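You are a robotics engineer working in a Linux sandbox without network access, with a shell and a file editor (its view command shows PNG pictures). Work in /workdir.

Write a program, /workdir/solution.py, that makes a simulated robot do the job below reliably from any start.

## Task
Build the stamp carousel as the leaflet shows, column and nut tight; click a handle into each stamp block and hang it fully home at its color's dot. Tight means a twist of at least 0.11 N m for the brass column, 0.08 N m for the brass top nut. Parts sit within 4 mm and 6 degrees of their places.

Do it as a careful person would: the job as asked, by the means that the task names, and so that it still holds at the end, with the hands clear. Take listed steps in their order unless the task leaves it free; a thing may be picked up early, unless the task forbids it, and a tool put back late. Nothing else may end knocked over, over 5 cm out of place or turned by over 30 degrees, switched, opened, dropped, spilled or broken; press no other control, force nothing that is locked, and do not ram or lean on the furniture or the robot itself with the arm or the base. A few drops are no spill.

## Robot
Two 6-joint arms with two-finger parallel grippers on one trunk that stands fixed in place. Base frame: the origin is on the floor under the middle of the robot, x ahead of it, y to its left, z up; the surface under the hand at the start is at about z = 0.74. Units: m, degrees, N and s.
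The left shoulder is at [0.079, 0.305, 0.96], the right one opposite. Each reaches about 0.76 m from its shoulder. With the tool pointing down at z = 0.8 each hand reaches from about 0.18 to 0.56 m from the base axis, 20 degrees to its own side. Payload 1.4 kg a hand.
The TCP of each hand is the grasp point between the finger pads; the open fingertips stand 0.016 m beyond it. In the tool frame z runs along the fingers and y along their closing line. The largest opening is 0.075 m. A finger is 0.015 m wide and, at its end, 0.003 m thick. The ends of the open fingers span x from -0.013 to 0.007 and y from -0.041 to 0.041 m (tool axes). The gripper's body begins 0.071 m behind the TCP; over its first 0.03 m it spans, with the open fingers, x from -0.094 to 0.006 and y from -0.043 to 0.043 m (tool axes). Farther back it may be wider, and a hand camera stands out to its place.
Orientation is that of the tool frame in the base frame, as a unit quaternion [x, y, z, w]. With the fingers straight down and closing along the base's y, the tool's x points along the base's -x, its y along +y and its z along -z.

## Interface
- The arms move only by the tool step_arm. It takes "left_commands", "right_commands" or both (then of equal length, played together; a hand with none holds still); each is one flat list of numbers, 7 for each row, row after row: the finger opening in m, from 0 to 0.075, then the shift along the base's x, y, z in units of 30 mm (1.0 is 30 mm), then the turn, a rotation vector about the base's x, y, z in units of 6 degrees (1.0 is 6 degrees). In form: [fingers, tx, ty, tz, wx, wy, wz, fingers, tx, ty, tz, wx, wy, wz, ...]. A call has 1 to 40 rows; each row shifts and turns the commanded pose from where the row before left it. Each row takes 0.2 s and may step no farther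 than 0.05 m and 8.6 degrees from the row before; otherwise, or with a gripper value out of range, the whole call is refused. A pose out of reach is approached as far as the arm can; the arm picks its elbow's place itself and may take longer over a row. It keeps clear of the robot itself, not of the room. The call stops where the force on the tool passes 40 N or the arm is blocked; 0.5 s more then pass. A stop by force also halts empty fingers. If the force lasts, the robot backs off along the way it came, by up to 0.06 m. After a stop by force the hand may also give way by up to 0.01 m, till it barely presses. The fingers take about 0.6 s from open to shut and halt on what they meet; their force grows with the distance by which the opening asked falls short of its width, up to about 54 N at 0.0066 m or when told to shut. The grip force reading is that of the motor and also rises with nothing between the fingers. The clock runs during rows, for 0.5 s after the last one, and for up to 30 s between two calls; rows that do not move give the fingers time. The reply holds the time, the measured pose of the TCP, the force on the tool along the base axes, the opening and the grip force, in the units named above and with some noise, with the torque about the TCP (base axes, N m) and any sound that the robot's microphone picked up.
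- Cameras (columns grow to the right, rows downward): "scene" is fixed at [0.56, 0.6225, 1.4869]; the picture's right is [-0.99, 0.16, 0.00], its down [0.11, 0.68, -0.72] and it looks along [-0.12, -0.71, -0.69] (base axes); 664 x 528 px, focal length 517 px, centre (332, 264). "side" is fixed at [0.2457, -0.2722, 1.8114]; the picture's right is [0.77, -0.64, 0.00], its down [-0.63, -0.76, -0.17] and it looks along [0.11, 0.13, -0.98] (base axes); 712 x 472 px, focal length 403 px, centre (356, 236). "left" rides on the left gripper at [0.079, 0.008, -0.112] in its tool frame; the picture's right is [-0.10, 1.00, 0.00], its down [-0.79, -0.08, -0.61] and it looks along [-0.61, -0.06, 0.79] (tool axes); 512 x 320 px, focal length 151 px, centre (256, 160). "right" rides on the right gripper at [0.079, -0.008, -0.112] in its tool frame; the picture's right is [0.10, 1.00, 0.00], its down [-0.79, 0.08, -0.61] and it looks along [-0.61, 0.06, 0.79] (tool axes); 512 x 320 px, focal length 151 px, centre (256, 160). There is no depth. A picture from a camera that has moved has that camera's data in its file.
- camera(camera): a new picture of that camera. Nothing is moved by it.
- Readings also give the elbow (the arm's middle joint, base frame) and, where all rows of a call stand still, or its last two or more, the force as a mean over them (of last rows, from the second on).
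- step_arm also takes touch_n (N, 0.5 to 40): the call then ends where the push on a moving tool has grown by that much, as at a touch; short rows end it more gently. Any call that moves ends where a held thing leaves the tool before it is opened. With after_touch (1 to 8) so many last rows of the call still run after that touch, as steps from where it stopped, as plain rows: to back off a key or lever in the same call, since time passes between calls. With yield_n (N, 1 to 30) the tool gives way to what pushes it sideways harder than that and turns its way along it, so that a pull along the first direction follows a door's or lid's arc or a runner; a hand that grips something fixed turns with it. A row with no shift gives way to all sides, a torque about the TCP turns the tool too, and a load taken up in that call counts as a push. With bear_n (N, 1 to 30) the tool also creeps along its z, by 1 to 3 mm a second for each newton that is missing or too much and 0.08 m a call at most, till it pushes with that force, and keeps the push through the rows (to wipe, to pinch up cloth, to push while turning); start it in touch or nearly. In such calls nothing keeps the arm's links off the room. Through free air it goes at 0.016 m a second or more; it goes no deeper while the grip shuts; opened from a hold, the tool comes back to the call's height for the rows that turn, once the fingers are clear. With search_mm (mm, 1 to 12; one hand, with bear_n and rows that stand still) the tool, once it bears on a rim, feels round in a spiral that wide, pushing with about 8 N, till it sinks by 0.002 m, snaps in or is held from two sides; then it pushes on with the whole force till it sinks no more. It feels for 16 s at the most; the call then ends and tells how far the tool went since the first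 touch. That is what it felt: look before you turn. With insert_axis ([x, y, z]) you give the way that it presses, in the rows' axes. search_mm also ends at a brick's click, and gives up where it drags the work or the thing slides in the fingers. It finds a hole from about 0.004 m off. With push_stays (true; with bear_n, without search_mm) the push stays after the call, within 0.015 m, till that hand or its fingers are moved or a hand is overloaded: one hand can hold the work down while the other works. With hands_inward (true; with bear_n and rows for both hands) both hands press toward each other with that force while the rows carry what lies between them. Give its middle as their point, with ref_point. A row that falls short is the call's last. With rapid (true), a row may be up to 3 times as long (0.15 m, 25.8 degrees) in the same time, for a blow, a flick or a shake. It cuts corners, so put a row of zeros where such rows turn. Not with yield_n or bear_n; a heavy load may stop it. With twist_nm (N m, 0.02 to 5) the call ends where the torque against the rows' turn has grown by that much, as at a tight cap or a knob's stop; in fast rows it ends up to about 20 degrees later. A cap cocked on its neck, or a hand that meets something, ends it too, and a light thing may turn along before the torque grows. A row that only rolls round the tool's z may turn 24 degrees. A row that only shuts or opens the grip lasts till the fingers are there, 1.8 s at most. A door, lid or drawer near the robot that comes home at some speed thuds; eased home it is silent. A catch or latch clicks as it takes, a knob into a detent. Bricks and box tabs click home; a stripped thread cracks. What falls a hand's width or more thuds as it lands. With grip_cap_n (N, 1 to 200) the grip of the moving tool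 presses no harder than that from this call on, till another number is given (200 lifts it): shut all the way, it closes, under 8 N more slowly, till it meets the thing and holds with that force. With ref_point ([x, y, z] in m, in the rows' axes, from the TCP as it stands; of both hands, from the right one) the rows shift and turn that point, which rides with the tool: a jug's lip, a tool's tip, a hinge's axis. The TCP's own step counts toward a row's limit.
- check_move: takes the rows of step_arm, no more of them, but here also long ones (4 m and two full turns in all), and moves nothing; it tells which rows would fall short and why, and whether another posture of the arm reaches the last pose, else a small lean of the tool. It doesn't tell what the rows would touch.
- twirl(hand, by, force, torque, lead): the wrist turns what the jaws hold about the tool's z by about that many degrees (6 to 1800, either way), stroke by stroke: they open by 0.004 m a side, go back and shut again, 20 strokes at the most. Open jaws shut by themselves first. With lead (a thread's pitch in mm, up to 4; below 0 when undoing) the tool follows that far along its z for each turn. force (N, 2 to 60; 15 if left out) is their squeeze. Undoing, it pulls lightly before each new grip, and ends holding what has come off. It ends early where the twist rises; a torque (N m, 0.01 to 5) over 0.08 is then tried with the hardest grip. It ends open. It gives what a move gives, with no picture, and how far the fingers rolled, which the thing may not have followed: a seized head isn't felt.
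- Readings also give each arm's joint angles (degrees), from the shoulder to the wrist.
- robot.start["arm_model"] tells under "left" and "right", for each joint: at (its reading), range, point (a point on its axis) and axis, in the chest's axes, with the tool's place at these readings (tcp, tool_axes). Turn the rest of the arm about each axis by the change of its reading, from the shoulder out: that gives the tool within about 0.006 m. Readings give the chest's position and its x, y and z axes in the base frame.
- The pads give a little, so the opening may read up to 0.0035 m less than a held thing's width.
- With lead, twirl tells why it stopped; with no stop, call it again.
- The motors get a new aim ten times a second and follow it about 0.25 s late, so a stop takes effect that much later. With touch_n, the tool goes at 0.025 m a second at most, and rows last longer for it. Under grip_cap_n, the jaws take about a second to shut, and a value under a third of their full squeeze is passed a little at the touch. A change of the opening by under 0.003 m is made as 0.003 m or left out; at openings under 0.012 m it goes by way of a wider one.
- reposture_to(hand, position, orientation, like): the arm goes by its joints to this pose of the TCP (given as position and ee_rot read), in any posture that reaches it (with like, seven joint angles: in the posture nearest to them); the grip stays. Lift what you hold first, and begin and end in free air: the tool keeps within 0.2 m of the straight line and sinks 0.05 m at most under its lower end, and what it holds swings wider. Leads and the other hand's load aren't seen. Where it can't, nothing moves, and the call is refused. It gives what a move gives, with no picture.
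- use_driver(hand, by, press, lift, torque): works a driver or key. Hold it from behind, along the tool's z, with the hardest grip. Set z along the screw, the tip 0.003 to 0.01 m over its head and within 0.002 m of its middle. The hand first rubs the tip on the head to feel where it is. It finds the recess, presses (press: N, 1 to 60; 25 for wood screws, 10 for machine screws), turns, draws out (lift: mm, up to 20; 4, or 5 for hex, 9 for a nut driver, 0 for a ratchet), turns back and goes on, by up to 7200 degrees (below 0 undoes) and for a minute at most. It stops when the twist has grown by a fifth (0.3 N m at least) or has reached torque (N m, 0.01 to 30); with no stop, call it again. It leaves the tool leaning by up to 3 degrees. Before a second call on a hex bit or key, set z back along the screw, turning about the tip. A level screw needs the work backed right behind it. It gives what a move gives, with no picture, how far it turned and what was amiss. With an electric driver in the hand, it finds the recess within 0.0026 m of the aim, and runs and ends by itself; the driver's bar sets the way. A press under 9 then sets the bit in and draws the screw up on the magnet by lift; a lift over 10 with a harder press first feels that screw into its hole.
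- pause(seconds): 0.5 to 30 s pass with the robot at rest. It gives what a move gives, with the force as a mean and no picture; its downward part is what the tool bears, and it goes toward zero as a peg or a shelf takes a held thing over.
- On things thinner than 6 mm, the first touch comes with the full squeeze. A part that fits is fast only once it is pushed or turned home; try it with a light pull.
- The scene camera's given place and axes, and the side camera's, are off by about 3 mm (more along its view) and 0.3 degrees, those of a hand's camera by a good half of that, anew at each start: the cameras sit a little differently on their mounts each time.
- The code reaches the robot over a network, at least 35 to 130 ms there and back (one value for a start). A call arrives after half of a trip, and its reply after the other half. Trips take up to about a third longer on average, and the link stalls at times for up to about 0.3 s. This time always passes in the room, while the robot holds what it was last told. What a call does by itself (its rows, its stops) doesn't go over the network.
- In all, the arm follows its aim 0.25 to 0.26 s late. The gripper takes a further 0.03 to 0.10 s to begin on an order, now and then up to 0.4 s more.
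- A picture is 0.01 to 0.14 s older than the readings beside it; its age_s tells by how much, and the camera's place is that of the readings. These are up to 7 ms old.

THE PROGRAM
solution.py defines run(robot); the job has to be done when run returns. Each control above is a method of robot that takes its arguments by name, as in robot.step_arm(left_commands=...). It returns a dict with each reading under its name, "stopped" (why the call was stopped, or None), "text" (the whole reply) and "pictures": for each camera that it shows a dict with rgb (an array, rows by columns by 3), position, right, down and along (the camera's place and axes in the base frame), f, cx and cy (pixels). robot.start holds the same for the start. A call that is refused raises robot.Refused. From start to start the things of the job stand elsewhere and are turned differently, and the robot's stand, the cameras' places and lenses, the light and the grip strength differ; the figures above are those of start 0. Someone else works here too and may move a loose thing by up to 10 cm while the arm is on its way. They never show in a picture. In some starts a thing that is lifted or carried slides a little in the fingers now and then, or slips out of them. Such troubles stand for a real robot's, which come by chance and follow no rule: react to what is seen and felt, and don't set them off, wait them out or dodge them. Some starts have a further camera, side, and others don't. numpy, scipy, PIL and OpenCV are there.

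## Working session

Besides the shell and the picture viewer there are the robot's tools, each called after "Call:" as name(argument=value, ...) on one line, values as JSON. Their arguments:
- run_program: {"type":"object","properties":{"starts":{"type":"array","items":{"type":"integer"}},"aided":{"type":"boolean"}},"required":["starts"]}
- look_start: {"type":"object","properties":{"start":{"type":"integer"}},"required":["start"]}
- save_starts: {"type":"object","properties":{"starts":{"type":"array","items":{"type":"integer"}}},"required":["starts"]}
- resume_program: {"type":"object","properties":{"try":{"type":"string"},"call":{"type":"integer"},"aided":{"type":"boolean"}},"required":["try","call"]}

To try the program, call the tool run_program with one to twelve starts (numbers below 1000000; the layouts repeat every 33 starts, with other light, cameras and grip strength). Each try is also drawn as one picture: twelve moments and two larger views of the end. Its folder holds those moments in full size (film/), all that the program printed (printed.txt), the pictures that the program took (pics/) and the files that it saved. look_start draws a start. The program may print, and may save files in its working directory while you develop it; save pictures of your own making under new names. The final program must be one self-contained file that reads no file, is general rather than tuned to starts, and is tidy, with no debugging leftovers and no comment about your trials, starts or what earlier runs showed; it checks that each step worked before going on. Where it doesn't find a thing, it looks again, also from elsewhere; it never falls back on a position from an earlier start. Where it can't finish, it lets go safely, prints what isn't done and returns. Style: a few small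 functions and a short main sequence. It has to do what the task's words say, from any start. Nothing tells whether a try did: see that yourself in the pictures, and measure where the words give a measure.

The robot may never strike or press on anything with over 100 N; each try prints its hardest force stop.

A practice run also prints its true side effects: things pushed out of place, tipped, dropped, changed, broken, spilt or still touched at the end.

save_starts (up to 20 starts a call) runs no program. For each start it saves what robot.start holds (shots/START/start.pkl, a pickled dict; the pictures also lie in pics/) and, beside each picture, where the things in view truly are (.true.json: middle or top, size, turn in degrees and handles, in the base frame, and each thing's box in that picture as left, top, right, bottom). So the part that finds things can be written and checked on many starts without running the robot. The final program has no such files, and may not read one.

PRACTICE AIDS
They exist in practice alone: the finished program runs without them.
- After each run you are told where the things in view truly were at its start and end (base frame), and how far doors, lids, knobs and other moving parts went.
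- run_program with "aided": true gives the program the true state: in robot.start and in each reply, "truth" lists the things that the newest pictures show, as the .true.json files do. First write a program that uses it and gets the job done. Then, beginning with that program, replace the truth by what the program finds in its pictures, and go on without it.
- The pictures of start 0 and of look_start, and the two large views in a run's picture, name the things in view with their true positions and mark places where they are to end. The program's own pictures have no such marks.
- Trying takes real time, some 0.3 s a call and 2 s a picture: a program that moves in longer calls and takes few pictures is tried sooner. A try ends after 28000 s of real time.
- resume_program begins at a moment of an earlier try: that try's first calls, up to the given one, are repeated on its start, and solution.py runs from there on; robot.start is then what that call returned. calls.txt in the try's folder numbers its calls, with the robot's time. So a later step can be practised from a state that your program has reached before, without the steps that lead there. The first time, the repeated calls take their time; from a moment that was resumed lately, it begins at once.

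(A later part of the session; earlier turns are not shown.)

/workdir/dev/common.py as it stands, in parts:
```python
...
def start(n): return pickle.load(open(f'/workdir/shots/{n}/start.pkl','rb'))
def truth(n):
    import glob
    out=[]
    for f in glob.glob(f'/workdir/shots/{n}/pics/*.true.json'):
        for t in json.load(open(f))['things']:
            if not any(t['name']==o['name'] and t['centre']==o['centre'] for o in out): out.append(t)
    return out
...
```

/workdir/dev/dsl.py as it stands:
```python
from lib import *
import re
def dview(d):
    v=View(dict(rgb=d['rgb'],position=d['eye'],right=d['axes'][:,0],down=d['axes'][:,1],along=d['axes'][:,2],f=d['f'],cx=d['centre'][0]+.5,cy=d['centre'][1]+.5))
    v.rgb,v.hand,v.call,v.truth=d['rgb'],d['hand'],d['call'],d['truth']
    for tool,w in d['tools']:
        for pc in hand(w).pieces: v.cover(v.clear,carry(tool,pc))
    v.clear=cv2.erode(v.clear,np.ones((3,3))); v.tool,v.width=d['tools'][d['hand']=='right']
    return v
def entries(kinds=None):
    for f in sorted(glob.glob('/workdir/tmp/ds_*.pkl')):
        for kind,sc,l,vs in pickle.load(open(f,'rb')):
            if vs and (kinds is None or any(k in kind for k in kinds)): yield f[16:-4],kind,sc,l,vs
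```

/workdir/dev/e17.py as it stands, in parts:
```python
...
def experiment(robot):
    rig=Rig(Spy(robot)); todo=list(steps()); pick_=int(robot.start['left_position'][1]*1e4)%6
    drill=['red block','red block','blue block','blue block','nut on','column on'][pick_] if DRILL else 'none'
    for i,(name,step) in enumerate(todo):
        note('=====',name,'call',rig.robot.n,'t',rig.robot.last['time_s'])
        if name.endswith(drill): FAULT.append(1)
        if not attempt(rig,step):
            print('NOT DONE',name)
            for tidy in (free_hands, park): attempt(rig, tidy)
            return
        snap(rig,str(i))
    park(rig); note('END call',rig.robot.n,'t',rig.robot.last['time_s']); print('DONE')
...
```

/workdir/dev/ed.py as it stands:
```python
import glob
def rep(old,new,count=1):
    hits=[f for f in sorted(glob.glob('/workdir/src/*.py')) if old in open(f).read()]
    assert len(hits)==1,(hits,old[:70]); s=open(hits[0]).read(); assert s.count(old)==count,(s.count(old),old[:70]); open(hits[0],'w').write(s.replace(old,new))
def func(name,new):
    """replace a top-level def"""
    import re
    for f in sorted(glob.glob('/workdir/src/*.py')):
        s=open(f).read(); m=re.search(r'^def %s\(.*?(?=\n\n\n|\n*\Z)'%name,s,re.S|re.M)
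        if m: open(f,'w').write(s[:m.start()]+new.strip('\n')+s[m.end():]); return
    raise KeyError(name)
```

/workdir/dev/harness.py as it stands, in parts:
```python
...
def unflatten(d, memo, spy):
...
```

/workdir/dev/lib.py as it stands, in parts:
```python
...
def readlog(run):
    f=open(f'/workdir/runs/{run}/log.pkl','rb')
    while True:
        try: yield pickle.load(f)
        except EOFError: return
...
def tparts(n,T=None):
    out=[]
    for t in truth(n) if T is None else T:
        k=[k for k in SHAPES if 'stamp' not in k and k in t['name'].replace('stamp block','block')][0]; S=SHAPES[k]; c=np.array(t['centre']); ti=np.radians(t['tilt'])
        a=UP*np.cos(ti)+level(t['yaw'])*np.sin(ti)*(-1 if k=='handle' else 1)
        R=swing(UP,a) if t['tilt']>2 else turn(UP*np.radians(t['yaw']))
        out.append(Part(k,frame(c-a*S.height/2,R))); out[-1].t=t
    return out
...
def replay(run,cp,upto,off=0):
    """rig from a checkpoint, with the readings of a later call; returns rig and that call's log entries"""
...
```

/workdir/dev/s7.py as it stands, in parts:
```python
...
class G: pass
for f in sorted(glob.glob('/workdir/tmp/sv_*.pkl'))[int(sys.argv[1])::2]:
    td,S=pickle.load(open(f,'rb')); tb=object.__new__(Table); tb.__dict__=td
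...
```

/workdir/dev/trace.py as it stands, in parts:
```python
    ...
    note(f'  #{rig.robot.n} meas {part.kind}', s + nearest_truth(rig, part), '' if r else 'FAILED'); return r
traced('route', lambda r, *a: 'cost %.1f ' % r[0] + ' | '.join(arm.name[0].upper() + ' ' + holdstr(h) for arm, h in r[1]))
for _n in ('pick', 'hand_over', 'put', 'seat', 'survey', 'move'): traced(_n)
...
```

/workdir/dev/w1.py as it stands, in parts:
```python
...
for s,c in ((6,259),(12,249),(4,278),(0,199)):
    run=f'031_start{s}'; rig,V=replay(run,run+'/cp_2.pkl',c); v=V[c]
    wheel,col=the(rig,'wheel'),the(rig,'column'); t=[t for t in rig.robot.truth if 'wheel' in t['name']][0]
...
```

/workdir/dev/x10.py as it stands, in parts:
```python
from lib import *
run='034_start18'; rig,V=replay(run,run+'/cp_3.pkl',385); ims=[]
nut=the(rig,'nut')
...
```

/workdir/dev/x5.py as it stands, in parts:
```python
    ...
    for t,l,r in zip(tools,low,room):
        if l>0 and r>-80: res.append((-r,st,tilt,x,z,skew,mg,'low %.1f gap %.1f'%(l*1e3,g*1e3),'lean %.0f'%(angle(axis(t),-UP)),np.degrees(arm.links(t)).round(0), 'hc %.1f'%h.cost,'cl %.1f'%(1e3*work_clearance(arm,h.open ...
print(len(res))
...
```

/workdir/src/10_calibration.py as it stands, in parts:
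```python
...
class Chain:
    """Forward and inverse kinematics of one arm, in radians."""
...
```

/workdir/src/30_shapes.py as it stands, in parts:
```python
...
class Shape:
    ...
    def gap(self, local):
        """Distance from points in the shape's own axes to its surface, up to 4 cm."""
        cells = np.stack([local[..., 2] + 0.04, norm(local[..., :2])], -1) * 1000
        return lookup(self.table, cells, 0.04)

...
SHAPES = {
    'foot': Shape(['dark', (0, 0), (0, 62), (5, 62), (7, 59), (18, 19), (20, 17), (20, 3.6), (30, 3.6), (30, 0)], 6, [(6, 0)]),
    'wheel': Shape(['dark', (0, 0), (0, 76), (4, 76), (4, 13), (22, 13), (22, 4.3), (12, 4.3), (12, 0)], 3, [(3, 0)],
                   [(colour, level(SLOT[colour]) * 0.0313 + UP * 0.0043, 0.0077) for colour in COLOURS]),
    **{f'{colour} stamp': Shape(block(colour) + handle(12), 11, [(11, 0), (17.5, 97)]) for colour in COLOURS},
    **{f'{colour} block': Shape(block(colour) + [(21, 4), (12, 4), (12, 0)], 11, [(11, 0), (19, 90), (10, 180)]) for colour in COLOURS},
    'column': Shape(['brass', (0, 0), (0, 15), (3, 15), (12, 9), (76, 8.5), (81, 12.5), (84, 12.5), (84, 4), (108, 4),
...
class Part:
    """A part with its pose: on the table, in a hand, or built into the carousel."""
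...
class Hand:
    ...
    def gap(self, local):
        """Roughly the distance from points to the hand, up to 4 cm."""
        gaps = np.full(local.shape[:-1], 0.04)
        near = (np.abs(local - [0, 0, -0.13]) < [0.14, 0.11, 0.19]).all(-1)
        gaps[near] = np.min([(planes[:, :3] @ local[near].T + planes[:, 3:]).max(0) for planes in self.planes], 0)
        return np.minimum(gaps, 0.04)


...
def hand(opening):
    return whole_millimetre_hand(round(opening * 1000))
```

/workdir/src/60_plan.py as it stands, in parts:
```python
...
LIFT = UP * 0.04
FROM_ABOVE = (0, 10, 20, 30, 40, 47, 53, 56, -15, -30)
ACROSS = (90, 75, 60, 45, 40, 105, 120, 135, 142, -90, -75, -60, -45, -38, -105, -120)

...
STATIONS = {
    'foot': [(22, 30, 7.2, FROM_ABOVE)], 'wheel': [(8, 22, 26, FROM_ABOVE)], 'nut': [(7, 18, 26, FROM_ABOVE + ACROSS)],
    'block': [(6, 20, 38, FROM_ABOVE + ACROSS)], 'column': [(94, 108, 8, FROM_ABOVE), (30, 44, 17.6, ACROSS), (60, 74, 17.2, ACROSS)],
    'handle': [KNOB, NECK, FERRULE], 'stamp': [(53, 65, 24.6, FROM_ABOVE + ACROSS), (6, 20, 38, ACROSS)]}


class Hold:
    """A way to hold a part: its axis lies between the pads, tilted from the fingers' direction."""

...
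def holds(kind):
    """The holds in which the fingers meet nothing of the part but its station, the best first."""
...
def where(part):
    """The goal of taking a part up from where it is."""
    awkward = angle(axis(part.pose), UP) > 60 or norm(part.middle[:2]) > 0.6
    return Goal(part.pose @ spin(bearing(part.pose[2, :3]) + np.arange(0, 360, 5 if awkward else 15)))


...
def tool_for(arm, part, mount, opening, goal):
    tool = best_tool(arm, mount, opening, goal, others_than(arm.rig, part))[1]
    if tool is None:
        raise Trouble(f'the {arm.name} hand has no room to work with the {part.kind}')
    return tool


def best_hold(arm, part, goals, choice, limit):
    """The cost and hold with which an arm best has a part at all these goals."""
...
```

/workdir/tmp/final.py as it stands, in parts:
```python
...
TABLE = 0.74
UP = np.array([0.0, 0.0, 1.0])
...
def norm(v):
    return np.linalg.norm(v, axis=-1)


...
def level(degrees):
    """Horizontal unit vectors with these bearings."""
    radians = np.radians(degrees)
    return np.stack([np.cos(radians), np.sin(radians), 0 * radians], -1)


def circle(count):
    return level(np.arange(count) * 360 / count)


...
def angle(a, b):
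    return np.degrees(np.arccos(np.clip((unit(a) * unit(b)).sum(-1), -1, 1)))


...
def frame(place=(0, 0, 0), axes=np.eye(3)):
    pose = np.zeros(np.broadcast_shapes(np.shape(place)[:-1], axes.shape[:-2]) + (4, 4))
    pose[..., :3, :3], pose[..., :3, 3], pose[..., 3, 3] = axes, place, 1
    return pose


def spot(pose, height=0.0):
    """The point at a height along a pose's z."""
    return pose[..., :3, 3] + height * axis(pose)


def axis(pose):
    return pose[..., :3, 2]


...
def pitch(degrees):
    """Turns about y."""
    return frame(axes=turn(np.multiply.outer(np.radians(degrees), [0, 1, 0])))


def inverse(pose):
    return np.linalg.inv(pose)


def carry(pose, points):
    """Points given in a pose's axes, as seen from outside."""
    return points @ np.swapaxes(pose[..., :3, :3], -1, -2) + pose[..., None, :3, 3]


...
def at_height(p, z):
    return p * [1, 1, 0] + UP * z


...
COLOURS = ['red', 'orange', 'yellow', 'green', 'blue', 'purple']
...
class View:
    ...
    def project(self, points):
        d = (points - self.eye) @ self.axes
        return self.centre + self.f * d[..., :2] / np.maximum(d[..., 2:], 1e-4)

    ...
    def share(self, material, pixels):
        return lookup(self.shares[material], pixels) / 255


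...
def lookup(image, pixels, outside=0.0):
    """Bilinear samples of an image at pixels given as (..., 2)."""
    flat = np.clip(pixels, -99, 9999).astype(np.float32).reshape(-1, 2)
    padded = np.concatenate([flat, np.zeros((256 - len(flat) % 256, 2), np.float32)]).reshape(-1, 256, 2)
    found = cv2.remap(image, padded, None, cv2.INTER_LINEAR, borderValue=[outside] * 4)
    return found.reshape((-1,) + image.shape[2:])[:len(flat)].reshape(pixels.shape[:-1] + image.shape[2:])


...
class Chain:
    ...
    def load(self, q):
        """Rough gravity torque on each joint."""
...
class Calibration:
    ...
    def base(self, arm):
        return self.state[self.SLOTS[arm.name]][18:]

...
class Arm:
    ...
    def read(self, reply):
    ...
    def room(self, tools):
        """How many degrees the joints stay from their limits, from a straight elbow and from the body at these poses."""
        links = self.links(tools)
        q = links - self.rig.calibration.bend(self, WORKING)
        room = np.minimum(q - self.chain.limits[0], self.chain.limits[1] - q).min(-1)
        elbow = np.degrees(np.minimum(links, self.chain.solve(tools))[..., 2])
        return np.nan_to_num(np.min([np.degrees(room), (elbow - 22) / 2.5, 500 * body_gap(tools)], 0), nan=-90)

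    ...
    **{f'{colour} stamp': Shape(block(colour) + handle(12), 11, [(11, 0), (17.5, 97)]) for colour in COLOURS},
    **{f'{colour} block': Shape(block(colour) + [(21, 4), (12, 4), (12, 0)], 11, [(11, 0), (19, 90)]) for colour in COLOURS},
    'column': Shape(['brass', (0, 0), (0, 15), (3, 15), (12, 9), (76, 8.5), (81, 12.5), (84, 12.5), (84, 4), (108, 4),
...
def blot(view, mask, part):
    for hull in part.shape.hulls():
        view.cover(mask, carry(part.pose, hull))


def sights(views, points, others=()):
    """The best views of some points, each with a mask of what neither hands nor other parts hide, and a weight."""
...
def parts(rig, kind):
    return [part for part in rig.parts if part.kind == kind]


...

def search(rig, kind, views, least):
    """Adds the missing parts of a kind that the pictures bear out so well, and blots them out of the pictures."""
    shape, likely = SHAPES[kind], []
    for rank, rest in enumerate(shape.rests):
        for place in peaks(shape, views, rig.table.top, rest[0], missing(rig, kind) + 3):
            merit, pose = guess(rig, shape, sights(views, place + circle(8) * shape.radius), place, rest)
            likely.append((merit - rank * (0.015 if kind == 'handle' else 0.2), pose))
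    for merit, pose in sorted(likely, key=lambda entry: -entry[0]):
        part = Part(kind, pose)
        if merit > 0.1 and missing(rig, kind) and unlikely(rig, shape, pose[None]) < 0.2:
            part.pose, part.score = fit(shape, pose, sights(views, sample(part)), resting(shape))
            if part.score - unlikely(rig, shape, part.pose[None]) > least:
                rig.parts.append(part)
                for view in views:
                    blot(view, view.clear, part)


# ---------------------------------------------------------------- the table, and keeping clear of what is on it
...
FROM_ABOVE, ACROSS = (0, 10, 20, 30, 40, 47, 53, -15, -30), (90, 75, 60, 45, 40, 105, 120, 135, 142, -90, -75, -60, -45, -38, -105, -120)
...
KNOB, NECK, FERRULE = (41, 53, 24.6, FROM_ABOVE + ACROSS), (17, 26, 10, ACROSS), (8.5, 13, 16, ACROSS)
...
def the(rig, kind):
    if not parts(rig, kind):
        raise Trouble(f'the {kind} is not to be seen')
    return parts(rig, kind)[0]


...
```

```bash
cd /workdir && cat > dev/x11.py <<'EOF'
from dsl import *
def sview(d):
    h=d['hand']; d=dict(d,hand='left' if h=='scene' else h); return dview(d)
class G: pass
def hole(part,views):
    top=spot(part.pose,part.shape.height); out=[]
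    for view,mask,weight in sights(views,top+circle(8)*0.005):
        inner,ring=[lookup(view.tones[...,2],view.project(top+circle(12)*r)) for r in (0.0012,0.0065)]
        out.append((weight,np.sort(ring)[2]-inner.min()))
    out=np.array(out); return '%.2f'%(out[:,0]@out[:,1]/out[:,0].sum()),out[:,1].round(2)
run='034_start18'; rig,V=replay(run,run+'/cp_3.pkl',385)
for lo,hi in ((236,258),(258,308),(308,385)):
    VV=[V[c] for c in V if lo<c<hi]
    for v in VV: v.keep=v.clear.copy()
    rig.parts=[p for p in rig.parts if p.kind!='nut']; search(rig,'nut',VV,0.3)
    for v in VV: v.clear=v.keep
    if parts(rig,'nut'): n=the(rig,'nut'); print('flipped',len(VV),n.middle,axis(n.pose),n.score,*hole(n,VV))
for f in sorted(glob.glob('/workdir/tmp/sv_*.pkl')):
    td,S=pickle.load(open(f,'rb')); tb=object.__new__(Table); tb.__dict__=td
    for j,ds,T in S[:1]:
        V=[sview(d) for d in ds]; rig=G(); rig.table=tb; rig.parts=[]; rig.stock=['nut']
        TP=tparts(0,[t for t in T if any(k in t['name'] for k in ('block','column'))])
        for v,p in product(V,TP): blot(v,v.clear,p)
        for v in V: v.keep=v.clear.copy()
        search(rig,'nut',V,0.3)
        for v in V: v.clear=v.keep
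        if rig.parts: n=rig.parts[0]; print(f[16:-4],n.middle,'%.2f'%n.score,*hole(n,V),flush=True)
EOF
cd dev && python x11.py
```

```text
flipped 10 [0.211 0.004 0.751] [-0.  0.  1.] 0.4595945622641776 0.77 [0.19 1.01 0.93 1.01]
flipped 20 [0.211 0.005 0.751] [0. 0. 1.] 0.3346663021829058 0.72 [0.41 0.24 1.24 1.09]
flipped 31 [0.21  0.005 0.751] [-0.  0.  1.] 0.40713459882564246 0.80 [0.77 1.4  0.49 0.53]
029_start1 [ 0.334 -0.212  0.753] 0.70 -0.02 [-0.05 -0.01  0.02]
029_start2 [ 0.563 -0.173  0.752] 0.70 -0.07 [-0.09 -0.12 -0.01 -0.04]
029_start5 [ 0.509 -0.493  0.752] 0.66 -0.04 [-0.05  0.01 -0.   -0.1 ]
030_start10 [ 0.359 -0.258  0.752] 0.72 -0.08 [-0.17 -0.02 -0.02]
030_start11 [ 0.327 -0.523  0.752] 0.71 -0.16 [-0.24 -0.06]
030_start3 [ 0.453 -0.567  0.752] 0.70 -1.01 [ 0.   -0.25  0.08 -4.56]
030_start6 [ 0.518 -0.599  0.752] 0.75 -0.01 [ 0.03 -0.04 -0.02 -0.02]
030_start9 [ 0.454 -0.535  0.753] 0.76 -0.04 [ 0.03  0.05 -0.25 -0.04]
031_start0 [ 0.388 -0.506  0.752] 0.62 -0.18 [-0.01 -0.59  0.02]
031_start12 [ 0.621 -0.209  0.752] 0.72 0.02 [ 0.09  0.05  0.02 -0.13]
031_start13 [ 0.526 -0.48   0.752] 0.60 -0.00 [-0.06 -0.01  0.13 -0.03]
031_start15 [ 0.526 -0.426  0.752] 0.61 -0.01 [ 0.02  0.03 -0.02 -0.11]
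031_start21 [ 0.468 -0.566  0.752] 0.61 -0.09 [ 0.02 -0.46 -0.03  0.1 ]
031_start31 [ 0.628 -0.157  0.752] 0.71 -0.07 [-0.04  0.03 -0.14 -0.15]
031_start4 [ 0.485 -0.503  0.752] 0.67 -0.23 [-0.3  -0.03 -0.56 -0.06]
031_start5 [ 0.509 -0.493  0.752] 0.67 -0.01 [-0.06  0.06 -0.   -0.02]
031_start7 [ 0.498 -0.511  0.752] 0.70 -0.32 [-0.86  0.05 -0.26 -0.06]
```

```bash
cd /workdir && sed -n 1,135p src/10_calibration.py
```

```text
# ---------------------------------------------------------------- arm model and its calibration

JOINTS = [0, 1, 3, 4, 5, 6]
OFFSET = np.radians([[0.4, -0.4, 0.6, 0.0, 1.0, 0.0], [0.5, 0.7, 0.7, 2.2, 2.0, 2.5]])      # mean and doubt
FLEX = np.radians([[0.0, 0.05, -0.04, 0.45, 1.0, 0.1], [0.001, 0.02, 0.05, 0.1, 0.2, 0.2]])     # per N m
WORKING = np.radians([15.0, 30.0, 95.0, 55.0, 90.0, 0.0])


class Chain:
    """Forward and inverse kinematics of one arm, in radians."""

    def __init__(self, model, chest):
        self.zero = np.radians(model['at'])[JOINTS]
        self.limits = np.radians(model['range'])[JOINTS].T
        self.points = np.array(model['point'])[JOINTS] + chest
        self.axes = unit(np.array(model['axis'])[JOINTS])
        self.tcp = np.array(model['tcp']) + chest
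        self.tool = turn(rotvec(np.array(model['tool_axes']).T))
        tcp, tool, points, axes = self.frames(np.radians([0, 0, 90, 0, 90, 0]))
        wrist = at_height(points[4], points[3, 2])
        self.root, self.mirror = at_height(points[0], points[1, 2]), np.sign(axes[0, 2])
        self.shoulder, self.upper = norm(points[1] - self.root), norm(points[2] - points[1])
        self.fore, self.link, self.lever = points[3] - points[2], norm(wrist - points[3]), (tcp - wrist) @ tool

    def frames(self, q):
        """The tool's place and axes, and a point on each joint's axis with its direction."""
        R, t, points, axes = np.eye(3), np.zeros(3), [], []
        for point, axis, step in zip(self.points, self.axes, turn(self.axes * (q - self.zero)[:, None])):
            points.append(R @ point + t)
            axes.append(R @ axis)
            R = R @ step
            t = points[-1] - R @ point
        return R @ self.tcp + t, R @ self.tool, np.array(points), np.array(axes)

    def pose(self, q):
        return frame(*self.frames(q)[:2])

    def solve(self, tool):
        """The joint angles for tool poses; nan where they are out of reach."""
        x, y, z = np.moveaxis(tool[..., :3, :3], -1, 0)
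        wrist = spot(tool) - tool[..., :3, :3] @ self.lever - self.root
        outward = level(bearing(wrist))
        dip = np.arctan2(-z[..., 2], (z * outward).sum(-1))
        far = norm(wrist[..., :2]) - self.shoulder - self.link * np.cos(dip)
        high = wrist[..., 2] + self.link * np.sin(dip)
        span, upper, fore = np.hypot(far, high), self.upper, norm(self.fore)
        with np.errstate(invalid='ignore'):
            lift = np.pi / 2 - np.arctan2(high, far) - np.arccos((upper ** 2 + span ** 2 - fore ** 2) / (2 * upper * span))
            elbow = np.arccos((span ** 2 - upper ** 2 - fore ** 2) / (2 * upper * fore)) + np.arctan2(*self.fore[::-2])
        over = np.sin(dip)[..., None] * outward + np.cos(dip)[..., None] * UP
        aside = np.arcsin(np.clip((np.cross(z, UP) * outward).sum(-1), -1, 1))
        roll = np.arctan2((y * over).sum(-1), -(x * over).sum(-1))
        return np.stack([self.mirror * np.radians(bearing(wrist)), lift, elbow, dip - lift - elbow + np.pi / 2,
                         np.pi / 2 - self.mirror * aside, self.mirror * roll], -1)

    def load(self, q):
        """Rough gravity torque on each joint."""
        p, R, points, axes = self.frames(q)
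        centres = np.array([points[0], (points[1] + points[2]) / 2, (points[2] + points[3]) / 2,
                            points[4], points[5], p + R @ [-0.035, 0, -0.1]])
        weights = 9.8 * np.array([0, 1.3, 1.0, 0.45, 0.4, 0.7])
        levers = (weights[None, :, None] * (centres[None] - points[:, None]) * np.triu(np.ones((6, 6)))[..., None])
        return (np.cross(levers.sum(1), -UP) * axes).sum(1)


class Grain:
    """The table's wood grain as the scene camera shows it from above."""
    CELL = 0.002

    def __init__(self, view):
        self.eye = view.eye.copy()
        grid = self.grid([0.15, -0.95], [0.95, 0.85])
        self.corner = grid[0, 0, :2]
        self.layers = np.zeros(grid.shape[:2] + (4,), np.float32)
        self.add(view)

    def add(self, view):
        """Fills in what the scene camera did not show so far."""
        grain, seen = self.stripes(view, self.grid([0.15, -0.95], [0.95, 0.85]))
        layers = np.dstack([grain, seen, *np.gradient(grain, self.CELL)])
        new = (cv2.erode(seen, np.ones((3, 3))) > 0) & (self.layers[..., 1] == 0)
        self.layers[new] = layers[new]

    @classmethod
    def grid(cls, low, high):
        x, y = np.meshgrid(*[np.arange(a, b, cls.CELL) for a, b in zip(low, high)], indexing='ij')
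        return np.dstack([x, y, np.full_like(x, TABLE)])

    @staticmethod
    def stripes(view, grid):
        both = lookup(np.dstack([view.tones[..., 2], view.wood]), view.project(grid))
        seen = (both[..., 1] > 0.99).astype(np.float32)
        fine, coarse = [blur(both[..., 0] * seen, s) / (blur(seen, s) + 1e-4) for s in (1.0, 4.0)]
        grain = (fine - coarse) * seen
        return grain / (np.sqrt(blur(grain ** 2, 8) / (blur(seen, 8) + 1e-3)) + 0.005), seen

    def samples(self, view, count):
        """Rays to bare table near a hand camera, with the grain seen along them."""
        grid = self.grid(view.eye[:2] - 0.36, view.eye[:2] + 0.36)
        grain, seen = self.stripes(view, grid)
        rays = grid - view.eye
        reach = np.linalg.norm(rays, axis=-1)
        good = (cv2.erode(seen, np.ones((3, 3))) > 0) & (reach < 0.45) & (rays[..., 2] < -0.3 * reach)
        pick = np.random.default_rng(0).permutation(good.sum())[:count]
        return rays[good][pick], grain[good][pick], good.sum()

    def at(self, points, error):
        """Grain, validity and slope at table points, given the scene camera's error."""
        seen = hit(self.eye, (points - self.eye - error[:3]) @ turn(error[3:]))
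        return lookup(self.layers, ((seen[..., :2] - self.corner) / self.CELL)[..., ::-1])

    def match(self, eye, rays, grain, error):
        """Correlation, and normal equations for a shift and turn of the hand camera and of the scene camera."""
        points = hit(eye, rays)
        found = self.at(points, error)
        good = found[:, 1] > 0.99
        if good.sum() < 200:
            return 0.0, np.zeros((12, 12)), np.zeros(12)
        points, found, grain = points[good], found[good], grain[good]
        columns = []
        for origin, sign in ((eye, 1), (self.eye, -1)):
            d = points - origin
            slope = np.c_[found[:, 2:], -(found[:, 2:] * d[:, :2]).sum(1) / d[:, 2]] * sign
            columns += [slope, np.cross(d, slope)]
        J, miss = np.hstack(columns), grain - found[:, 0]
        weighted = J.T / (1 + (miss / 0.7) ** 2) / 6
        return np.corrcoef(grain, found[:, 0])[0, 1], weighted @ J, weighted @ miss

    def polish(self, eye, rays, grain, error, x, doubt, rounds):
        """Refines a shift and turn x of the camera whose inverse covariance is doubt."""
        for _ in range(rounds):
            score, H, g = self.match(eye + x[:3], rays @ turn(x[3:]).T, grain, error)
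            x = x + np.linalg.solve(H[:6, :6] + doubt, g[:6] - doubt @ x)
        return score, x
```

```bash
cd /workdir && cat > dev/x12.py <<'EOF'
from lib import *
st=start(29); m=st['arm_model']['right']
for j in m['joints']: print(j)
print({k:v for k,v in m.items() if k!='joints'})
# smallest elbow readings and out-of-reach replies in the logged runs
for run in sorted(os.listdir('/workdir/runs')):
    if run[:3] not in('033','034','031'): continue
    lo=999; oor=[]
    try:
        for i,(nm,k,x) in enumerate(readlog(run)):
            if nm=='step_arm' and isinstance(x,dict):
                e=min(x['right_joint angles'][3],x['left_joint angles'][3]); lo=min(lo,e)
                if 'out of reach' in x['text']: oor.append((i,e))
    except Exception as e: print('ERR',e)
    if lo<32 or oor: print(run,lo,oor,flush=True)
EOF
cd dev && time python x12.py
```

```text
Traceback (most recent call last):
  File "/workdir/dev/x12.py", line 3, in <module>
    for j in m['joints']: print(j)
             ~^^^^^^^^^^
KeyError: 'joints'

real	0m1.009s
user	0m0.833s
sys	0m0.157s
```

```bash
cd /workdir && cat > dev/x12.py <<'EOF'
from lib import *
st=start(29); c=Chain(st['arm_model']['right'],np.array(st['chest position']))
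print(c.root,c.shoulder,c.upper,c.fore,c.link,c.lever,np.degrees(np.arctan2(*c.fore[::-2])))
for e in (14,18,20,22,23.25,26,30,35):
    a=np.radians(e)-np.arctan2(*c.fore[::-2]); print(e,'%.4f'%np.sqrt(c.upper**2+norm(c.fore)**2+2*c.upper*norm(c.fore)*np.cos(a)),end='; ')
print()
for run in sorted(os.listdir('/workdir/runs')):
    if run[:3] not in('033','034','031'): continue
    lo=999; oor=[]
    try:
        for i,(nm,k,x) in enumerate(readlog(run)):
            if nm=='step_arm' and isinstance(x,dict):
                e=min(x['right_joint angles'][3],x['left_joint angles'][3]); lo=min(lo,e)
                if 'out of reach' in x['text']: oor.append((i,e))
    except Exception as e: print('ERR',e)
    if lo<32 or oor: print(run,lo,oor,flush=True)
EOF
cd dev && time python x12.py; sed -n 136,240p ../src/10_calibration.py | grep -n -A12 "def base\|def bend"
```

```text
[ 0.06 -0.3   0.96] 0.019958456854175848 0.26400683703268013 [ 0.245 -0.     0.06 ] 0.07400764380912611 [0.044 0.    0.166] 13.75841500852814
14 0.5163; 18 0.5160; 20 0.5156; 22 0.5150; 23.25 0.5146; 26 0.5134; 30 0.5111; 35 0.5075; 
031_start11 45.5 [(677, 83.1)]
031_start12 24.2 []
031_start4 21.4 []
031_start5 18.1 []
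031_start6 27.9 []
031_start7 27.1 []
033_start14 30.3 []
033_start16 18.2 []
033_start21 24.0 []
033_start22 17.4 [(706, 97.3)]
033_start23 29.2 []
033_start32 27.0 []
034_start14 28.2 [(98, 85.2)]
034_start18 38.6 [(258, 105.3), (283, 105.7), (308, 105.4), (331, 105.2), (358, 84.6), (385, 123.5), (408, 104.4)]
034_start26 20.1 []
034_start27 31.2 []
35:    def bend(self, arm, q):
36-        """How far the links lie from where the motors read."""
37-        values = self.state[self.SLOTS[arm.name]]
38-        return values[:6] + values[6:12] * arm.chain.load(q)
39-
40:    def base(self, arm):
41-        return self.state[self.SLOTS[arm.name]][18:]
42-
43-    def pose(self, arm, q):
44-        return frame(self.base(arm)) @ arm.chain.pose(q + self.bend(arm, q))
45-
46-    def freeze(self, views):
47-        """Fixes the scene camera's error, and with it the frame to measure in; moves earlier views into that frame."""
48-        known = np.linalg.solve(self.covariance[:6, :6] + 1e-12 * np.eye(6), self.covariance[:6])
49-        self.covariance = self.covariance - self.covariance[:, :6] @ known
50-        for view in views:
51-            x = self.grain.register(view, self.state[:6], np.diag([0.004] * 3 + [0.006] * 3) ** 2)
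52-            if x is not None:
real	0m20.305s
user	0m3.193s
sys	0m16.380s
```

```bash
cd /workdir && cat > dev/x13.py <<'EOF'
from lib import *
R=np.array([[.06,-.3],[.06,.3]]); D={}
for n in range(33):
    for t in truth(n):
        k=[k for k in ('foot','wheel','nut','column','block','handle') if k in t['name']]
        if k and 'rack' not in t['name']: D.setdefault(k[0],[]).append((round(norm(R-t['centre'][:2]).min(),3),n))
for k in D: print(k,*['%.3f(%d)'%x for x in sorted(D[k])[::-1][:9]])
EOF
cd dev && python x13.py
python - <<'EOF'
import sys; sys.path.insert(0,'/workdir/dev')
from ed import *
rep("FROM_ABOVE = (0, 10, 20, 30, 40, 47, 53, 56, -15, -30)\n","FROM_ABOVE, FAR_OUT = (0, 10, 20, 30, 40, 47, 53, 56, -15, -30), (50, 53, 56)\n")
rep("""    'foot': [(22, 30, 7.2, FROM_ABOVE)], 'wheel': [(8, 22, 26, FROM_ABOVE)], 'nut': [(7, 18, 26, FROM_ABOVE + ACROSS)],
    'block': [(6, 20, 38, FROM_ABOVE + ACROSS)], 'column': [(94, 108, 8, FROM_ABOVE), (30, 44, 17.6, ACROSS), (60, 74, 17.2, ACROSS)],
    'handle': [KNOB, NECK, FERRULE], 'stamp': [(53, 65, 24.6, FROM_ABOVE + ACROSS), (6, 20, 38, ACROSS)]}""",
"""    'foot': [(22, 30, 7.2, FROM_ABOVE)],
    'column': [(94, 108, 8, FROM_ABOVE), (30, 44, 17.6, ACROSS), (60, 74, 17.2, ACROSS)],
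    'wheel': [(8, 22, 26, FROM_ABOVE), (14, 22, 26, FAR_OUT)],
    'nut': [(7, 18, 26, FROM_ABOVE + ACROSS), (11, 18, 26, FAR_OUT)],
    'block': [(6, 20, 38, FROM_ABOVE + ACROSS), (12, 20, 38, FAR_OUT)],
    'handle': [KNOB, NECK, FERRULE],
    'stamp': [(53, 65, 24.6, FROM_ABOVE + ACROSS), (6, 20, 38, ACROSS)]}""")
EOF
cat > /workdir/dev/x8.py <<'EOF'
from lib import *
run='034_start29'
rig,V=replay(run,run+'/cp_2.pkl',194); arm=rig.right; print('base',rig.calibration.base(arm))
for kind in ('foot','wheel','nut','red block'):
    H=holds(kind); M=inverse(np.array([h.mount for h in H])); print(kind,len(H))
    for D in np.arange(0.66,0.735,0.01):
        part=Part(kind,frame(at_height(arm.chain.root+level(0)*D,TABLE))); rig.parts=[part]; rig.table=None
        c,h=best_hold(arm,part,[where(part)],H,99)
        if h: 
            T=tool_for(arm,part,h.mount,h.opening,where(part)); 
            print('  %.2f'%D,'cost %.1f'%c,'s%.0f'%(h.height*1000),h.tilt,spot(h.mount,h.height),'hold %.1f'%h.cost,'room %.1f'%arm.room(T),'low %.1f'%(1000*(carry(T,hand(h.opening).corners)[:,2].min()-TABLE)))
EOF
python x8.py
```

```text
foot 0.612(12) 0.610(15) 0.594(25) 0.593(6) 0.589(8) 0.581(5) 0.550(23) 0.548(9) 0.544(28)
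wheel 0.697(29) 0.694(32) 0.685(6) 0.664(14) 0.653(15) 0.639(27) 0.638(13) 0.629(21) 0.622(3)
block 0.701(23) 0.700(29) 0.690(12) 0.683(12) 0.652(6) 0.651(29) 0.649(2) 0.648(11) 0.646(32)
column 0.690(21) 0.644(32) 0.636(22) 0.632(3) 0.625(17) 0.616(16) 0.599(29) 0.599(14) 0.598(2)
nut 0.618(27) 0.585(31) 0.569(12) 0.564(16) 0.549(6) 0.542(29) 0.521(32) 0.520(2) 0.508(14)
handle 0.587(15) 0.563(2) 0.532(29) 0.529(2) 0.523(32) 0.519(29) 0.518(31) 0.516(27) 0.506(14)
base [-0.018 -0.005  0.002]
foot 28
  0.66 cost 9.5 s26 53 [-0.001  0.     0.014] hold 7.2 room 13.7 low 18.4
  0.67 cost 9.7 s26 53 [-0.001  0.     0.014] hold 7.2 room 11.1 low 18.4
  0.68 cost 10.3 s26 53 [-0.001  0.     0.014] hold 7.2 room 7.9 low 18.4
  0.69 cost 15.2 s26 53 [-0.001  0.     0.014] hold 7.2 room 3.3 low 18.4
wheel 128
  0.66 cost 3.7 s18 53 [-0.004  0.     0.011] hold 1.4 room 13.5 low 6.2
  0.67 cost 3.9 s18 53 [-0.004  0.     0.011] hold 1.4 room 10.8 low 6.2
  0.68 cost 4.5 s18 53 [-0.004  0.     0.011] hold 1.4 room 7.5 low 6.2
  0.69 cost 7.8 s18 56 [-0.001  0.     0.014] hold 3.6 room 7.5 low 2.2
  0.70 cost 12.8 s18 56 [-0.001  0.     0.014] hold 3.6 room 2.6 low 2.2
nut 400
  0.66 cost 3.6 s14 50 [-0.004  0.     0.011] hold 1.3 room 10.9 low 4.2
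  0.67 cost 4.2 s14 53 [-0.004  0.     0.011] hold 1.3 room 10.8 low 2.7
  0.68 cost 4.8 s14 53 [-0.004  0.     0.011] hold 1.3 room 7.5 low 2.7
  0.69 cost 7.7 s14 53 [-0.004  0.     0.014] hold 3.5 room 4.1 low 4.5
red block 400
  0.66 cost 3.4 s16 50 [-0.004  0.     0.008] hold 1.0 room 10.2 low 3.8
  0.67 cost 3.9 s16 53 [-0.004  0.     0.011] hold 1.4 room 10.8 low 4.2
  0.68 cost 4.5 s16 53 [-0.004  0.     0.011] hold 1.4 room 7.5 low 4.2
  0.69 cost 7.9 s16 53 [-0.008  0.     0.014] hold 3.8 room 5.3 low 2.8
  0.70 cost 20.8 s16 56 [-0.001  0.     0.014] hold 3.6 room 2.5 low 0.2
```

```bash
cd /workdir && sed -n 136,240p src/10_calibration.py
```

```text
    def register(self, view, error, covariance):
        """The shift and turn of a hand's view that fits the grain best, or None."""
        rays, grain, cells = self.samples(view, 3000)
        lost = np.trace(covariance[3:, 3:]) > np.radians(1.0) ** 2
        if cells < (12000 if lost else 4000):
            return None
        doubt, tries = np.linalg.inv(covariance), 6000 if lost else 300
        guesses = np.random.default_rng(1).multivariate_normal(np.zeros(6), 1.5 * covariance, tries)
        guesses[0] = 0
        points = hit(view.eye + guesses[:, None, :3], rays[:400] @ turn(guesses[:, 3:]).transpose(0, 2, 1))
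        order = np.argsort(-self.at(points, error)[..., 0] @ grain[:400])[:tries // 400 + 2]
        fits = [self.polish(view.eye, rays[:1200], grain[:1200], error, guesses[i], doubt, 5) for i in order]
        score, x = self.polish(view.eye, rays, grain, error, max(fits, key=lambda f: f[0])[1], doubt, 5)
        return x if score > 0.78 else None


class Calibration:
    """Kalman filter over the scene camera's error and each arm's offsets, sag, camera mount and base."""
    STRAY = np.diag([0.0006] * 3 + [np.radians(0.15)] * 3) ** 2      # what the model leaves open in one pose
    SLOTS = {'left': slice(6, 27), 'right': slice(27, 48)}

    def __init__(self, chains):
        self.grain = None
        self.state = np.zeros(48)
        self.covariance = np.diag(np.r_[[0.004] * 3, [0.005] * 3, np.zeros(42)] ** 2)
        for name, slot in self.SLOTS.items():
            p, _, points, axes = chains[name].frames(WORKING)
            tied = np.eye(21)
            tied[18:, :6] = -np.cross(axes, p - points).T       # the offsets hardly move the fingertips
            doubt = np.r_[OFFSET[1], FLEX[1], [0.0012] * 3, [0.003] * 3, [0.004] * 3]
            self.state[slot] = tied @ np.r_[OFFSET[0], FLEX[0], np.zeros(9)]
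            self.covariance[slot, slot] = tied @ np.diag(doubt ** 2) @ tied.T

    def bend(self, arm, q):
        """How far the links lie from where the motors read."""
        values = self.state[self.SLOTS[arm.name]]
        return values[:6] + values[6:12] * arm.chain.load(q)

    def base(self, arm):
        return self.state[self.SLOTS[arm.name]][18:]

    def pose(self, arm, q):
        return frame(self.base(arm)) @ arm.chain.pose(q + self.bend(arm, q))

    def freeze(self, views):
        """Fixes the scene camera's error, and with it the frame to measure in; moves earlier views into that frame."""
        known = np.linalg.solve(self.covariance[:6, :6] + 1e-12 * np.eye(6), self.covariance[:6])
        self.covariance = self.covariance - self.covariance[:, :6] @ known
        for view in views:
            x = self.grain.register(view, self.state[:6], np.diag([0.004] * 3 + [0.006] * 3) ** 2)
            if x is not None:
                view.eye, view.axes = view.eye + x[:3], turn(x[3:]) @ view.axes

    def place_scene(self, view):
        view.eye = view.eye + self.state[:3]
        view.axes = turn(self.state[3:6]) @ view.axes

    def predict(self, arm, view, mount):
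        """Sets a hand's view to the modelled pose; returns that pose's derivative by the state."""
        slot = self.SLOTS[arm.name]
        values = self.state[slot]
        p, R, points, axes = arm.chain.frames(arm.q + self.bend(arm, arm.q))
        eye = p + R @ (mount[0] + values[12:15])
        view.eye, view.axes = eye + values[18:], R @ turn(values[15:18]) @ mount[1]
        joints = np.r_[np.cross(axes, eye - points).T, axes.T]
        J = np.zeros((6, len(self.state)))
        J[:, slot] = np.c_[joints, joints * arm.chain.load(arm.q), np.kron(np.eye(2), R), np.eye(6, 3)]
        return J

    def spread(self, J):
        """Covariance of a hand camera's pose against the grain map."""
        J = J.copy()
        J[:, :6] -= np.eye(6)
        J[:3, 3:6] -= np.cross(np.eye(3), [0.4, 0, TABLE] - self.grain.eye).T
        return J @ self.covariance @ J.T

    def place_hand(self, arm, view):
        """Gives a hand's view its true pose and learns from it; returns what the model misses, or None."""
        p, R = arm.chain.frames(arm.q)[:2]
        mount = R.T @ (view.eye - p), R.T @ view.axes
        J = self.predict(arm, view, mount)
        for stray in (self.STRAY, 30 * self.STRAY):     # a stretched arm lies farther off the model
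            x = self.grain.register(view, self.state[:6], self.spread(J) + 6 * stray)
            if x is not None:
                break
        else:
            return None
        eye, axes = view.eye, view.axes = view.eye + x[:3], turn(x[3:]) @ view.axes
        _, H, g = self.grain.match(eye, *self.grain.samples(view, 6000)[:2], self.state[:6])
        before, n = self.state.copy(), len(self.state)
        prior = np.linalg.inv(np.block([[self.covariance, np.zeros((n, 6))], [np.zeros((6, n)), stray]]))
        for _ in range(2):
            J = self.predict(arm, view, mount)
            off = np.r_[view.eye - eye, rotvec(view.axes @ axes.T)] - J @ (self.state - before)
            A = np.r_[np.c_[J, np.eye(6)], np.eye(6, n + 6)]
            covariance = np.linalg.inv(A.T @ H @ A + prior)
            step = covariance @ A.T @ (g - H[:, :6] @ off)
            self.state = before + step[:n]
        self.covariance = covariance[:n, :n]
        self.predict(arm, view, mount)
        shift = step[n:n + 3] + np.cross(step[n + 3:], spot(self.pose(arm, arm.q)) - view.eye)
        view.eye, view.axes = view.eye + step[n:n + 3], turn(step[n + 3:]) @ view.axes
        return np.r_[shift, step[n + 3:]]
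```

```bash
cd /workdir && cat > dev/x14.py <<'EOF'
from lib import *
def cp(f):
    d,n,last=pickle.loads(zlib.decompress(open(f,'rb').read()))
    class R: Refused=Exception
    r=R(); r.start=last; r.n=n; r.last=last; r.truth=None
    return unflatten(d,{},r)[0]
for run in sorted(os.listdir('/workdir/runs')):
    if run[:3] not in('033','034'): continue
    n=int(run.split('start')[1]); F=sorted(glob.glob(f'/workdir/runs/{run}/cp_*.pkl'),key=lambda f:int(f.split('cp_')[1][:-4]))
    r0,r1=cp(F[0]),cp(F[-1]); T=tparts(n,[t for t in truth(n) if 'block' in t['name']])
    e=np.median([the(r0,t.kind).middle-t.middle for t in T if parts(r0,t.kind)],0)
    print(run,'frame',(e*1000).round(0)[:2],'base0',*[(r0.calibration.base(a)*1000).round(0) for a in r0.arms],'end',*[(r1.calibration.base(a)*1000).round(0) for a in r1.arms],next(readlog(run))[2]['chest position'],flush=True)
EOF
cd dev && python x14.py
```

```text
033_start1 frame [-1. -1.] base0 [ 2. -4.  3.] [-4. -1.  0.] end [ 4. -4.  1.] [-5. -0.  0.] [0.0002, -0.0001, 0.9601]
033_start10 frame [-2.  2.] base0 [0. 0. 1.] [21.  2.  1.] end [-0.  0. -1.] [21.  2. -1.] [-0.0002, -0.0001, 0.9601]
033_start14 frame [-0.  1.] base0 [ 5. -2.  3.] [ 2. -5.  0.] end [ 5. -2.  2.] [ 2. -3. -1.] [-0.0001, -0.0, 0.9599]
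033_start16 frame [ 1. -3.] base0 [15. -9. -2.] [-7. -6.  4.] end [14. -8. -0.] [-7. -6.  2.] [-0.0001, 0.0001, 0.96]
033_start17 frame [-0. -2.] base0 [15. -6. -0.] [13. -7.  3.] end [16. -5. -4.] [15. -8. -0.] [0.0001, 0.0001, 0.96]
033_start2 frame [ 0. -2.] base0 [14.  2. -0.] [4. 6. 1.] end [13.  2. -2.] [5. 5. 0.] [0.0, 0.0001, 0.96]
033_start21 frame [-1.  2.] base0 [-6. -3.  1.] [-4. -1.  0.] end [-8. -2.  1.] [-2. -2. -0.] [-0.0, 0.0002, 0.9601]
033_start22 frame [-1. -1.] base0 [-1. -3.  1.] [ 1. -5.  2.] end [-0. -3. -1.] [ 2. -5.  2.] [-0.0, -0.0001, 0.9599]
033_start23 frame [-2. -0.] base0 [-6. -1.  2.] [2. 2. 1.] end [-7. -2.  2.] [ 2.  2. -0.] [-0.0001, -0.0001, 0.96]
033_start3 frame [-1. -0.] base0 [-4. -4.  2.] [2. 2. 4.] end [-4. -4.  2.] [ 2.  1. -0.] [-0.0001, 0.0, 0.9599]
033_start32 frame [-2.  3.] base0 [-17.   2.  -1.] [ 7.  5. -2.] end [-19.   1.   1.] [ 5.  4. -1.] [-0.0, -0.0, 0.9598]
033_start9 frame [ 1. -2.] base0 [ 1. -2.  3.] [-15.  -2.   4.] end [ 1. -0. -1.] [-13.  -3.   4.] [0.0001, 0.0, 0.96]
034_start14 frame [-0.  1.] base0 [ 5. -2.  3.] [ 3. -3. -0.] end [ 5. -2.  1.] [ 3. -3. -0.] [-0.0001, -0.0, 0.9599]
034_start18 frame [-1.  0.] base0 [-3. -4.  4.] [9. 4. 2.] end [-2. -3.  4.] [11.  4.  0.] [-0.0001, 0.0001, 0.96]
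034_start19 frame [ 2. -1.] base0 [4. 4. 2.] [5. 4. 0.] end [4. 4. 2.] [ 6.  4. -1.] [0.0, 0.0001, 0.9599]
034_start20 frame [0. 1.] base0 [7. 3. 2.] [22. -2. -0.] end [ 6.  1. -5.] [21. -2. -3.] [0.0, -0.0001, 0.96]
034_start24 frame [-0.  1.] base0 [-0. -0.  3.] [8. 1. 3.] end [-2.  1. -2.] [9. 0. 2.] [0.0, -0.0, 0.9599]
034_start25 frame [-0. -0.] base0 [20. -3. -1.] [19. -1. -2.] end [20. -4. -3.] [21. -2. -4.] [0.0001, 0.0, 0.9601]
034_start26 frame [1. 3.] base0 [-13.   3.   2.] [-9.  0.  4.] end [-13.   3.   1.] [-9.  1.  2.] [-0.0001, 0.0002, 0.9599]
034_start27 frame [1. 2.] base0 [-4.  0.  5.] [ 8. -3.  3.] end [-4.  2.  1.] [10. -3.  2.] [-0.0001, 0.0001, 0.9602]
034_start28 frame [ 0. -3.] base0 [14.  0.  4.] [-17.  -4.   1.] end [15. -0. -1.] [-17.  -5.   2.] [-0.0001, -0.0, 0.9599]
034_start29 frame [ 2. -4.] base0 [15. -5. -1.] [-16.  -4.   1.] end [15. -5. -0.] [-18.  -5.   2.] [-0.0001, 0.0001, 0.9599]
034_start3 frame [-1.  0.] base0 [-5. -4.  3.] [1. 2. 4.] end [-5. -2.  1.] [3. 1. 0.] [-0.0001, 0.0, 0.9599]
034_start30 frame [-1. -1.] base0 [ 2. -0.  2.] [13. -2. -5.] end [ 2. -0.  0.] [11. -1.  3.] [-0.0001, 0.0002, 0.96]
```

```bash
cd /workdir && cat > dev/x15.py <<'EOF'
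from lib import *
for kind,station in (('wheel',(14,22,26)),('red block',(12,20,38)),('red block',(14,21,38)),('nut',(11,18,26))):
    out=[]
    for tilt,x,z in product((53,56,58),(-.001,-.004,-.008),(.011,.014,.017)):
        h=Hold(station,tilt,np.array([x,0,z]),0.01); S=SHAPES[kind]; T=inverse(h.mount)
        h.cost+=1000*max(0.0035-S.gap(carry(T,hand(h.opening).surface)).min(),0)
        low=carry(T,hand(h.opening).corners)[:,2].min()
        w=carry(T,np.array([[-.044,0,-.24]]))[0]
        if low>0: out.append((norm(w[:2]),h.cost,tilt,x,z,low))
    print(kind,station); 
    for o in sorted(out)[::-1][:8]: print('   reach %.0f cost %.1f t%d x%.0f z%.0f low %.1f'%(o[0]*1000+534,o[1],o[2],o[3]*1000,o[4]*1000,o[5]*1000))
EOF
cd dev && python x15.py
```

```text
wheel (14, 22, 26)
   reach 725 cost 6.3 t56 x-4 z17 low 1.4
   reach 723 cost 6.3 t56 x-1 z17 low 3.9
   reach 721 cost 3.6 t56 x-1 z14 low 2.2
   reach 718 cost 2.5 t56 x-1 z11 low 0.5
   reach 718 cost 6.3 t53 x-8 z17 low 6.6
   reach 715 cost 5.0 t53 x-8 z14 low 4.8
   reach 715 cost 6.2 t53 x-4 z17 low 9.8
   reach 713 cost 6.2 t53 x-1 z17 low 12.2
red block (12, 20, 38)
   reach 723 cost 6.3 t56 x-1 z17 low 1.9
   reach 721 cost 3.6 t56 x-1 z14 low 0.2
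   reach 718 cost 6.3 t53 x-8 z17 low 4.6
   reach 715 cost 3.8 t53 x-8 z14 low 2.8
   reach 715 cost 6.2 t53 x-4 z17 low 7.8
   reach 713 cost 6.2 t53 x-1 z17 low 10.2
   reach 713 cost 1.4 t53 x-8 z11 low 1.0
   reach 713 cost 3.5 t53 x-4 z14 low 6.0
red block (14, 21, 38)
   reach 725 cost 6.3 t56 x-4 z17 low 0.9
   reach 723 cost 6.4 t56 x-1 z17 low 3.4
   reach 721 cost 3.6 t56 x-1 z14 low 1.7
   reach 718 cost 2.4 t56 x-1 z11 low 0.0
   reach 718 cost 6.3 t53 x-8 z17 low 6.1
   reach 715 cost 3.7 t53 x-8 z14 low 4.3
   reach 715 cost 6.3 t53 x-4 z17 low 9.3
   reach 713 cost 6.3 t53 x-1 z17 low 11.7
nut (11, 18, 26)
   reach 723 cost 6.4 t56 x-1 z17 low 0.4
   reach 718 cost 6.3 t53 x-8 z17 low 3.1
   reach 715 cost 3.7 t53 x-8 z14 low 1.3
   reach 715 cost 6.3 t53 x-4 z17 low 6.3
   reach 713 cost 6.3 t53 x-1 z17 low 8.7
   reach 713 cost 3.5 t53 x-4 z14 low 4.5
   reach 711 cost 3.6 t53 x-1 z14 low 6.9
   reach 710 cost 1.3 t53 x-4 z11 low 2.7
```

```bash
cd /workdir && python - <<'EOF'
import sys; sys.path.insert(0,'/workdir/dev')
from ed import *
rep("(12, 20, 38, FAR_OUT)","(14, 21, 38, FAR_OUT)")
rep("[(11, 0), (19, 90), (10, 180)]","[(11, 0), (19, 90)]")
rep('''def search(rig, kind, views, least):''','''def upside_down(part, views):
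    """Whether a standing nut shows the hole of its thread, or a standing block its rubber."""
    top, signs = spot(part.pose, part.shape.height), []
    for view, _, _ in sights(views, top + circle(8) * 0.005):
        inner, ring = [view.project(top + circle(12) * part.shape.radius * share) for share in (0.1, 0.5)]
        if part.kind == 'nut':
            signs.append(np.sort(lookup(view.tones[..., 2], ring))[2] - lookup(view.tones[..., 2], inner).min() - 0.3)
        elif 'block' in part.kind:
            signs.append(0.15 - view.share(part.shape.material, ring).mean())
    return angle(axis(part.pose), UP) < 10 and np.median(signs or [0]) > 0


def search(rig, kind, views, least):''')
rep('''                rig.parts.append(part)
                for view in views:
                    blot(view, view.clear, part)''','''                rig.parts.append(part)
                if upside_down(part, views):
                    part.pose = part.pose @ frame(UP * shape.height) @ pitch(180)
                for view in views:
                    blot(view, view.clear, part)''')
EOF
cat > dev/x11.py <<'EOF'
from dsl import *
def sview(d):
    h=d['hand']; d=dict(d,hand='left' if h=='scene' else h); return dview(d)
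class G: pass
_u=upside_down
def upside_down(part,views):
    r=_u(part,views)
    if 'block' in part.kind:
        top=spot(part.pose,part.shape.height); s=[view.share(part.shape.material,view.project(top+circle(12)*0.0095)).mean() for view,_,_ in sights(views,top+circle(8)*0.005)]
        OUT.append('%s%s %.2f'%('**'*bool(r),part.kind[:3],np.median(s)))
    else: OUT.append(f'{part.kind} {r}')
    return r
OUT=[]
run='034_start18'; rig,V=replay(run,run+'/cp_3.pkl',385)
for lo,hi in ((236,258),(258,308),(308,385)):
    VV=[V[c] for c in V if lo<c<hi]
    rig.parts=[p for p in rig.parts if p.kind!='nut']; search(rig,'nut',VV,0.3)
    if parts(rig,'nut'): n=the(rig,'nut'); print('flipped',len(VV),n.middle,axis(n.pose),n.score)
for f in sorted(glob.glob('/workdir/tmp/sv_*.pkl')):
    td,S=pickle.load(open(f,'rb')); tb=object.__new__(Table); tb.__dict__=td
    for j,ds,T in S[:1]:
        V=[sview(d) for d in ds]; rig=G(); rig.table=tb; rig.parts=[]; rig.stock=[c+' block' for c in COLOURS]+['nut']; OUT=[]
        for k in rig.stock: search(rig,k,V,0.3)
        print(f[16:-4],*OUT,flush=True)
EOF
cd dev && python x11.py
```

```text
flipped 10 [0.211 0.004 0.751] [ 0. -0. -1.] 0.4595945622641776
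flipped 20 [0.211 0.005 0.751] [-0. -0. -1.] 0.3346663021829058
flipped 31 [0.21  0.005 0.751] [ 0. -0. -1.] 0.40713459882564246
029_start1
029_start2
029_start5
030_start10
030_start11
030_start3
030_start6
030_start9
031_start0
031_start12
031_start13
031_start15
031_start21
031_start31
031_start4
031_start5
031_start7
```

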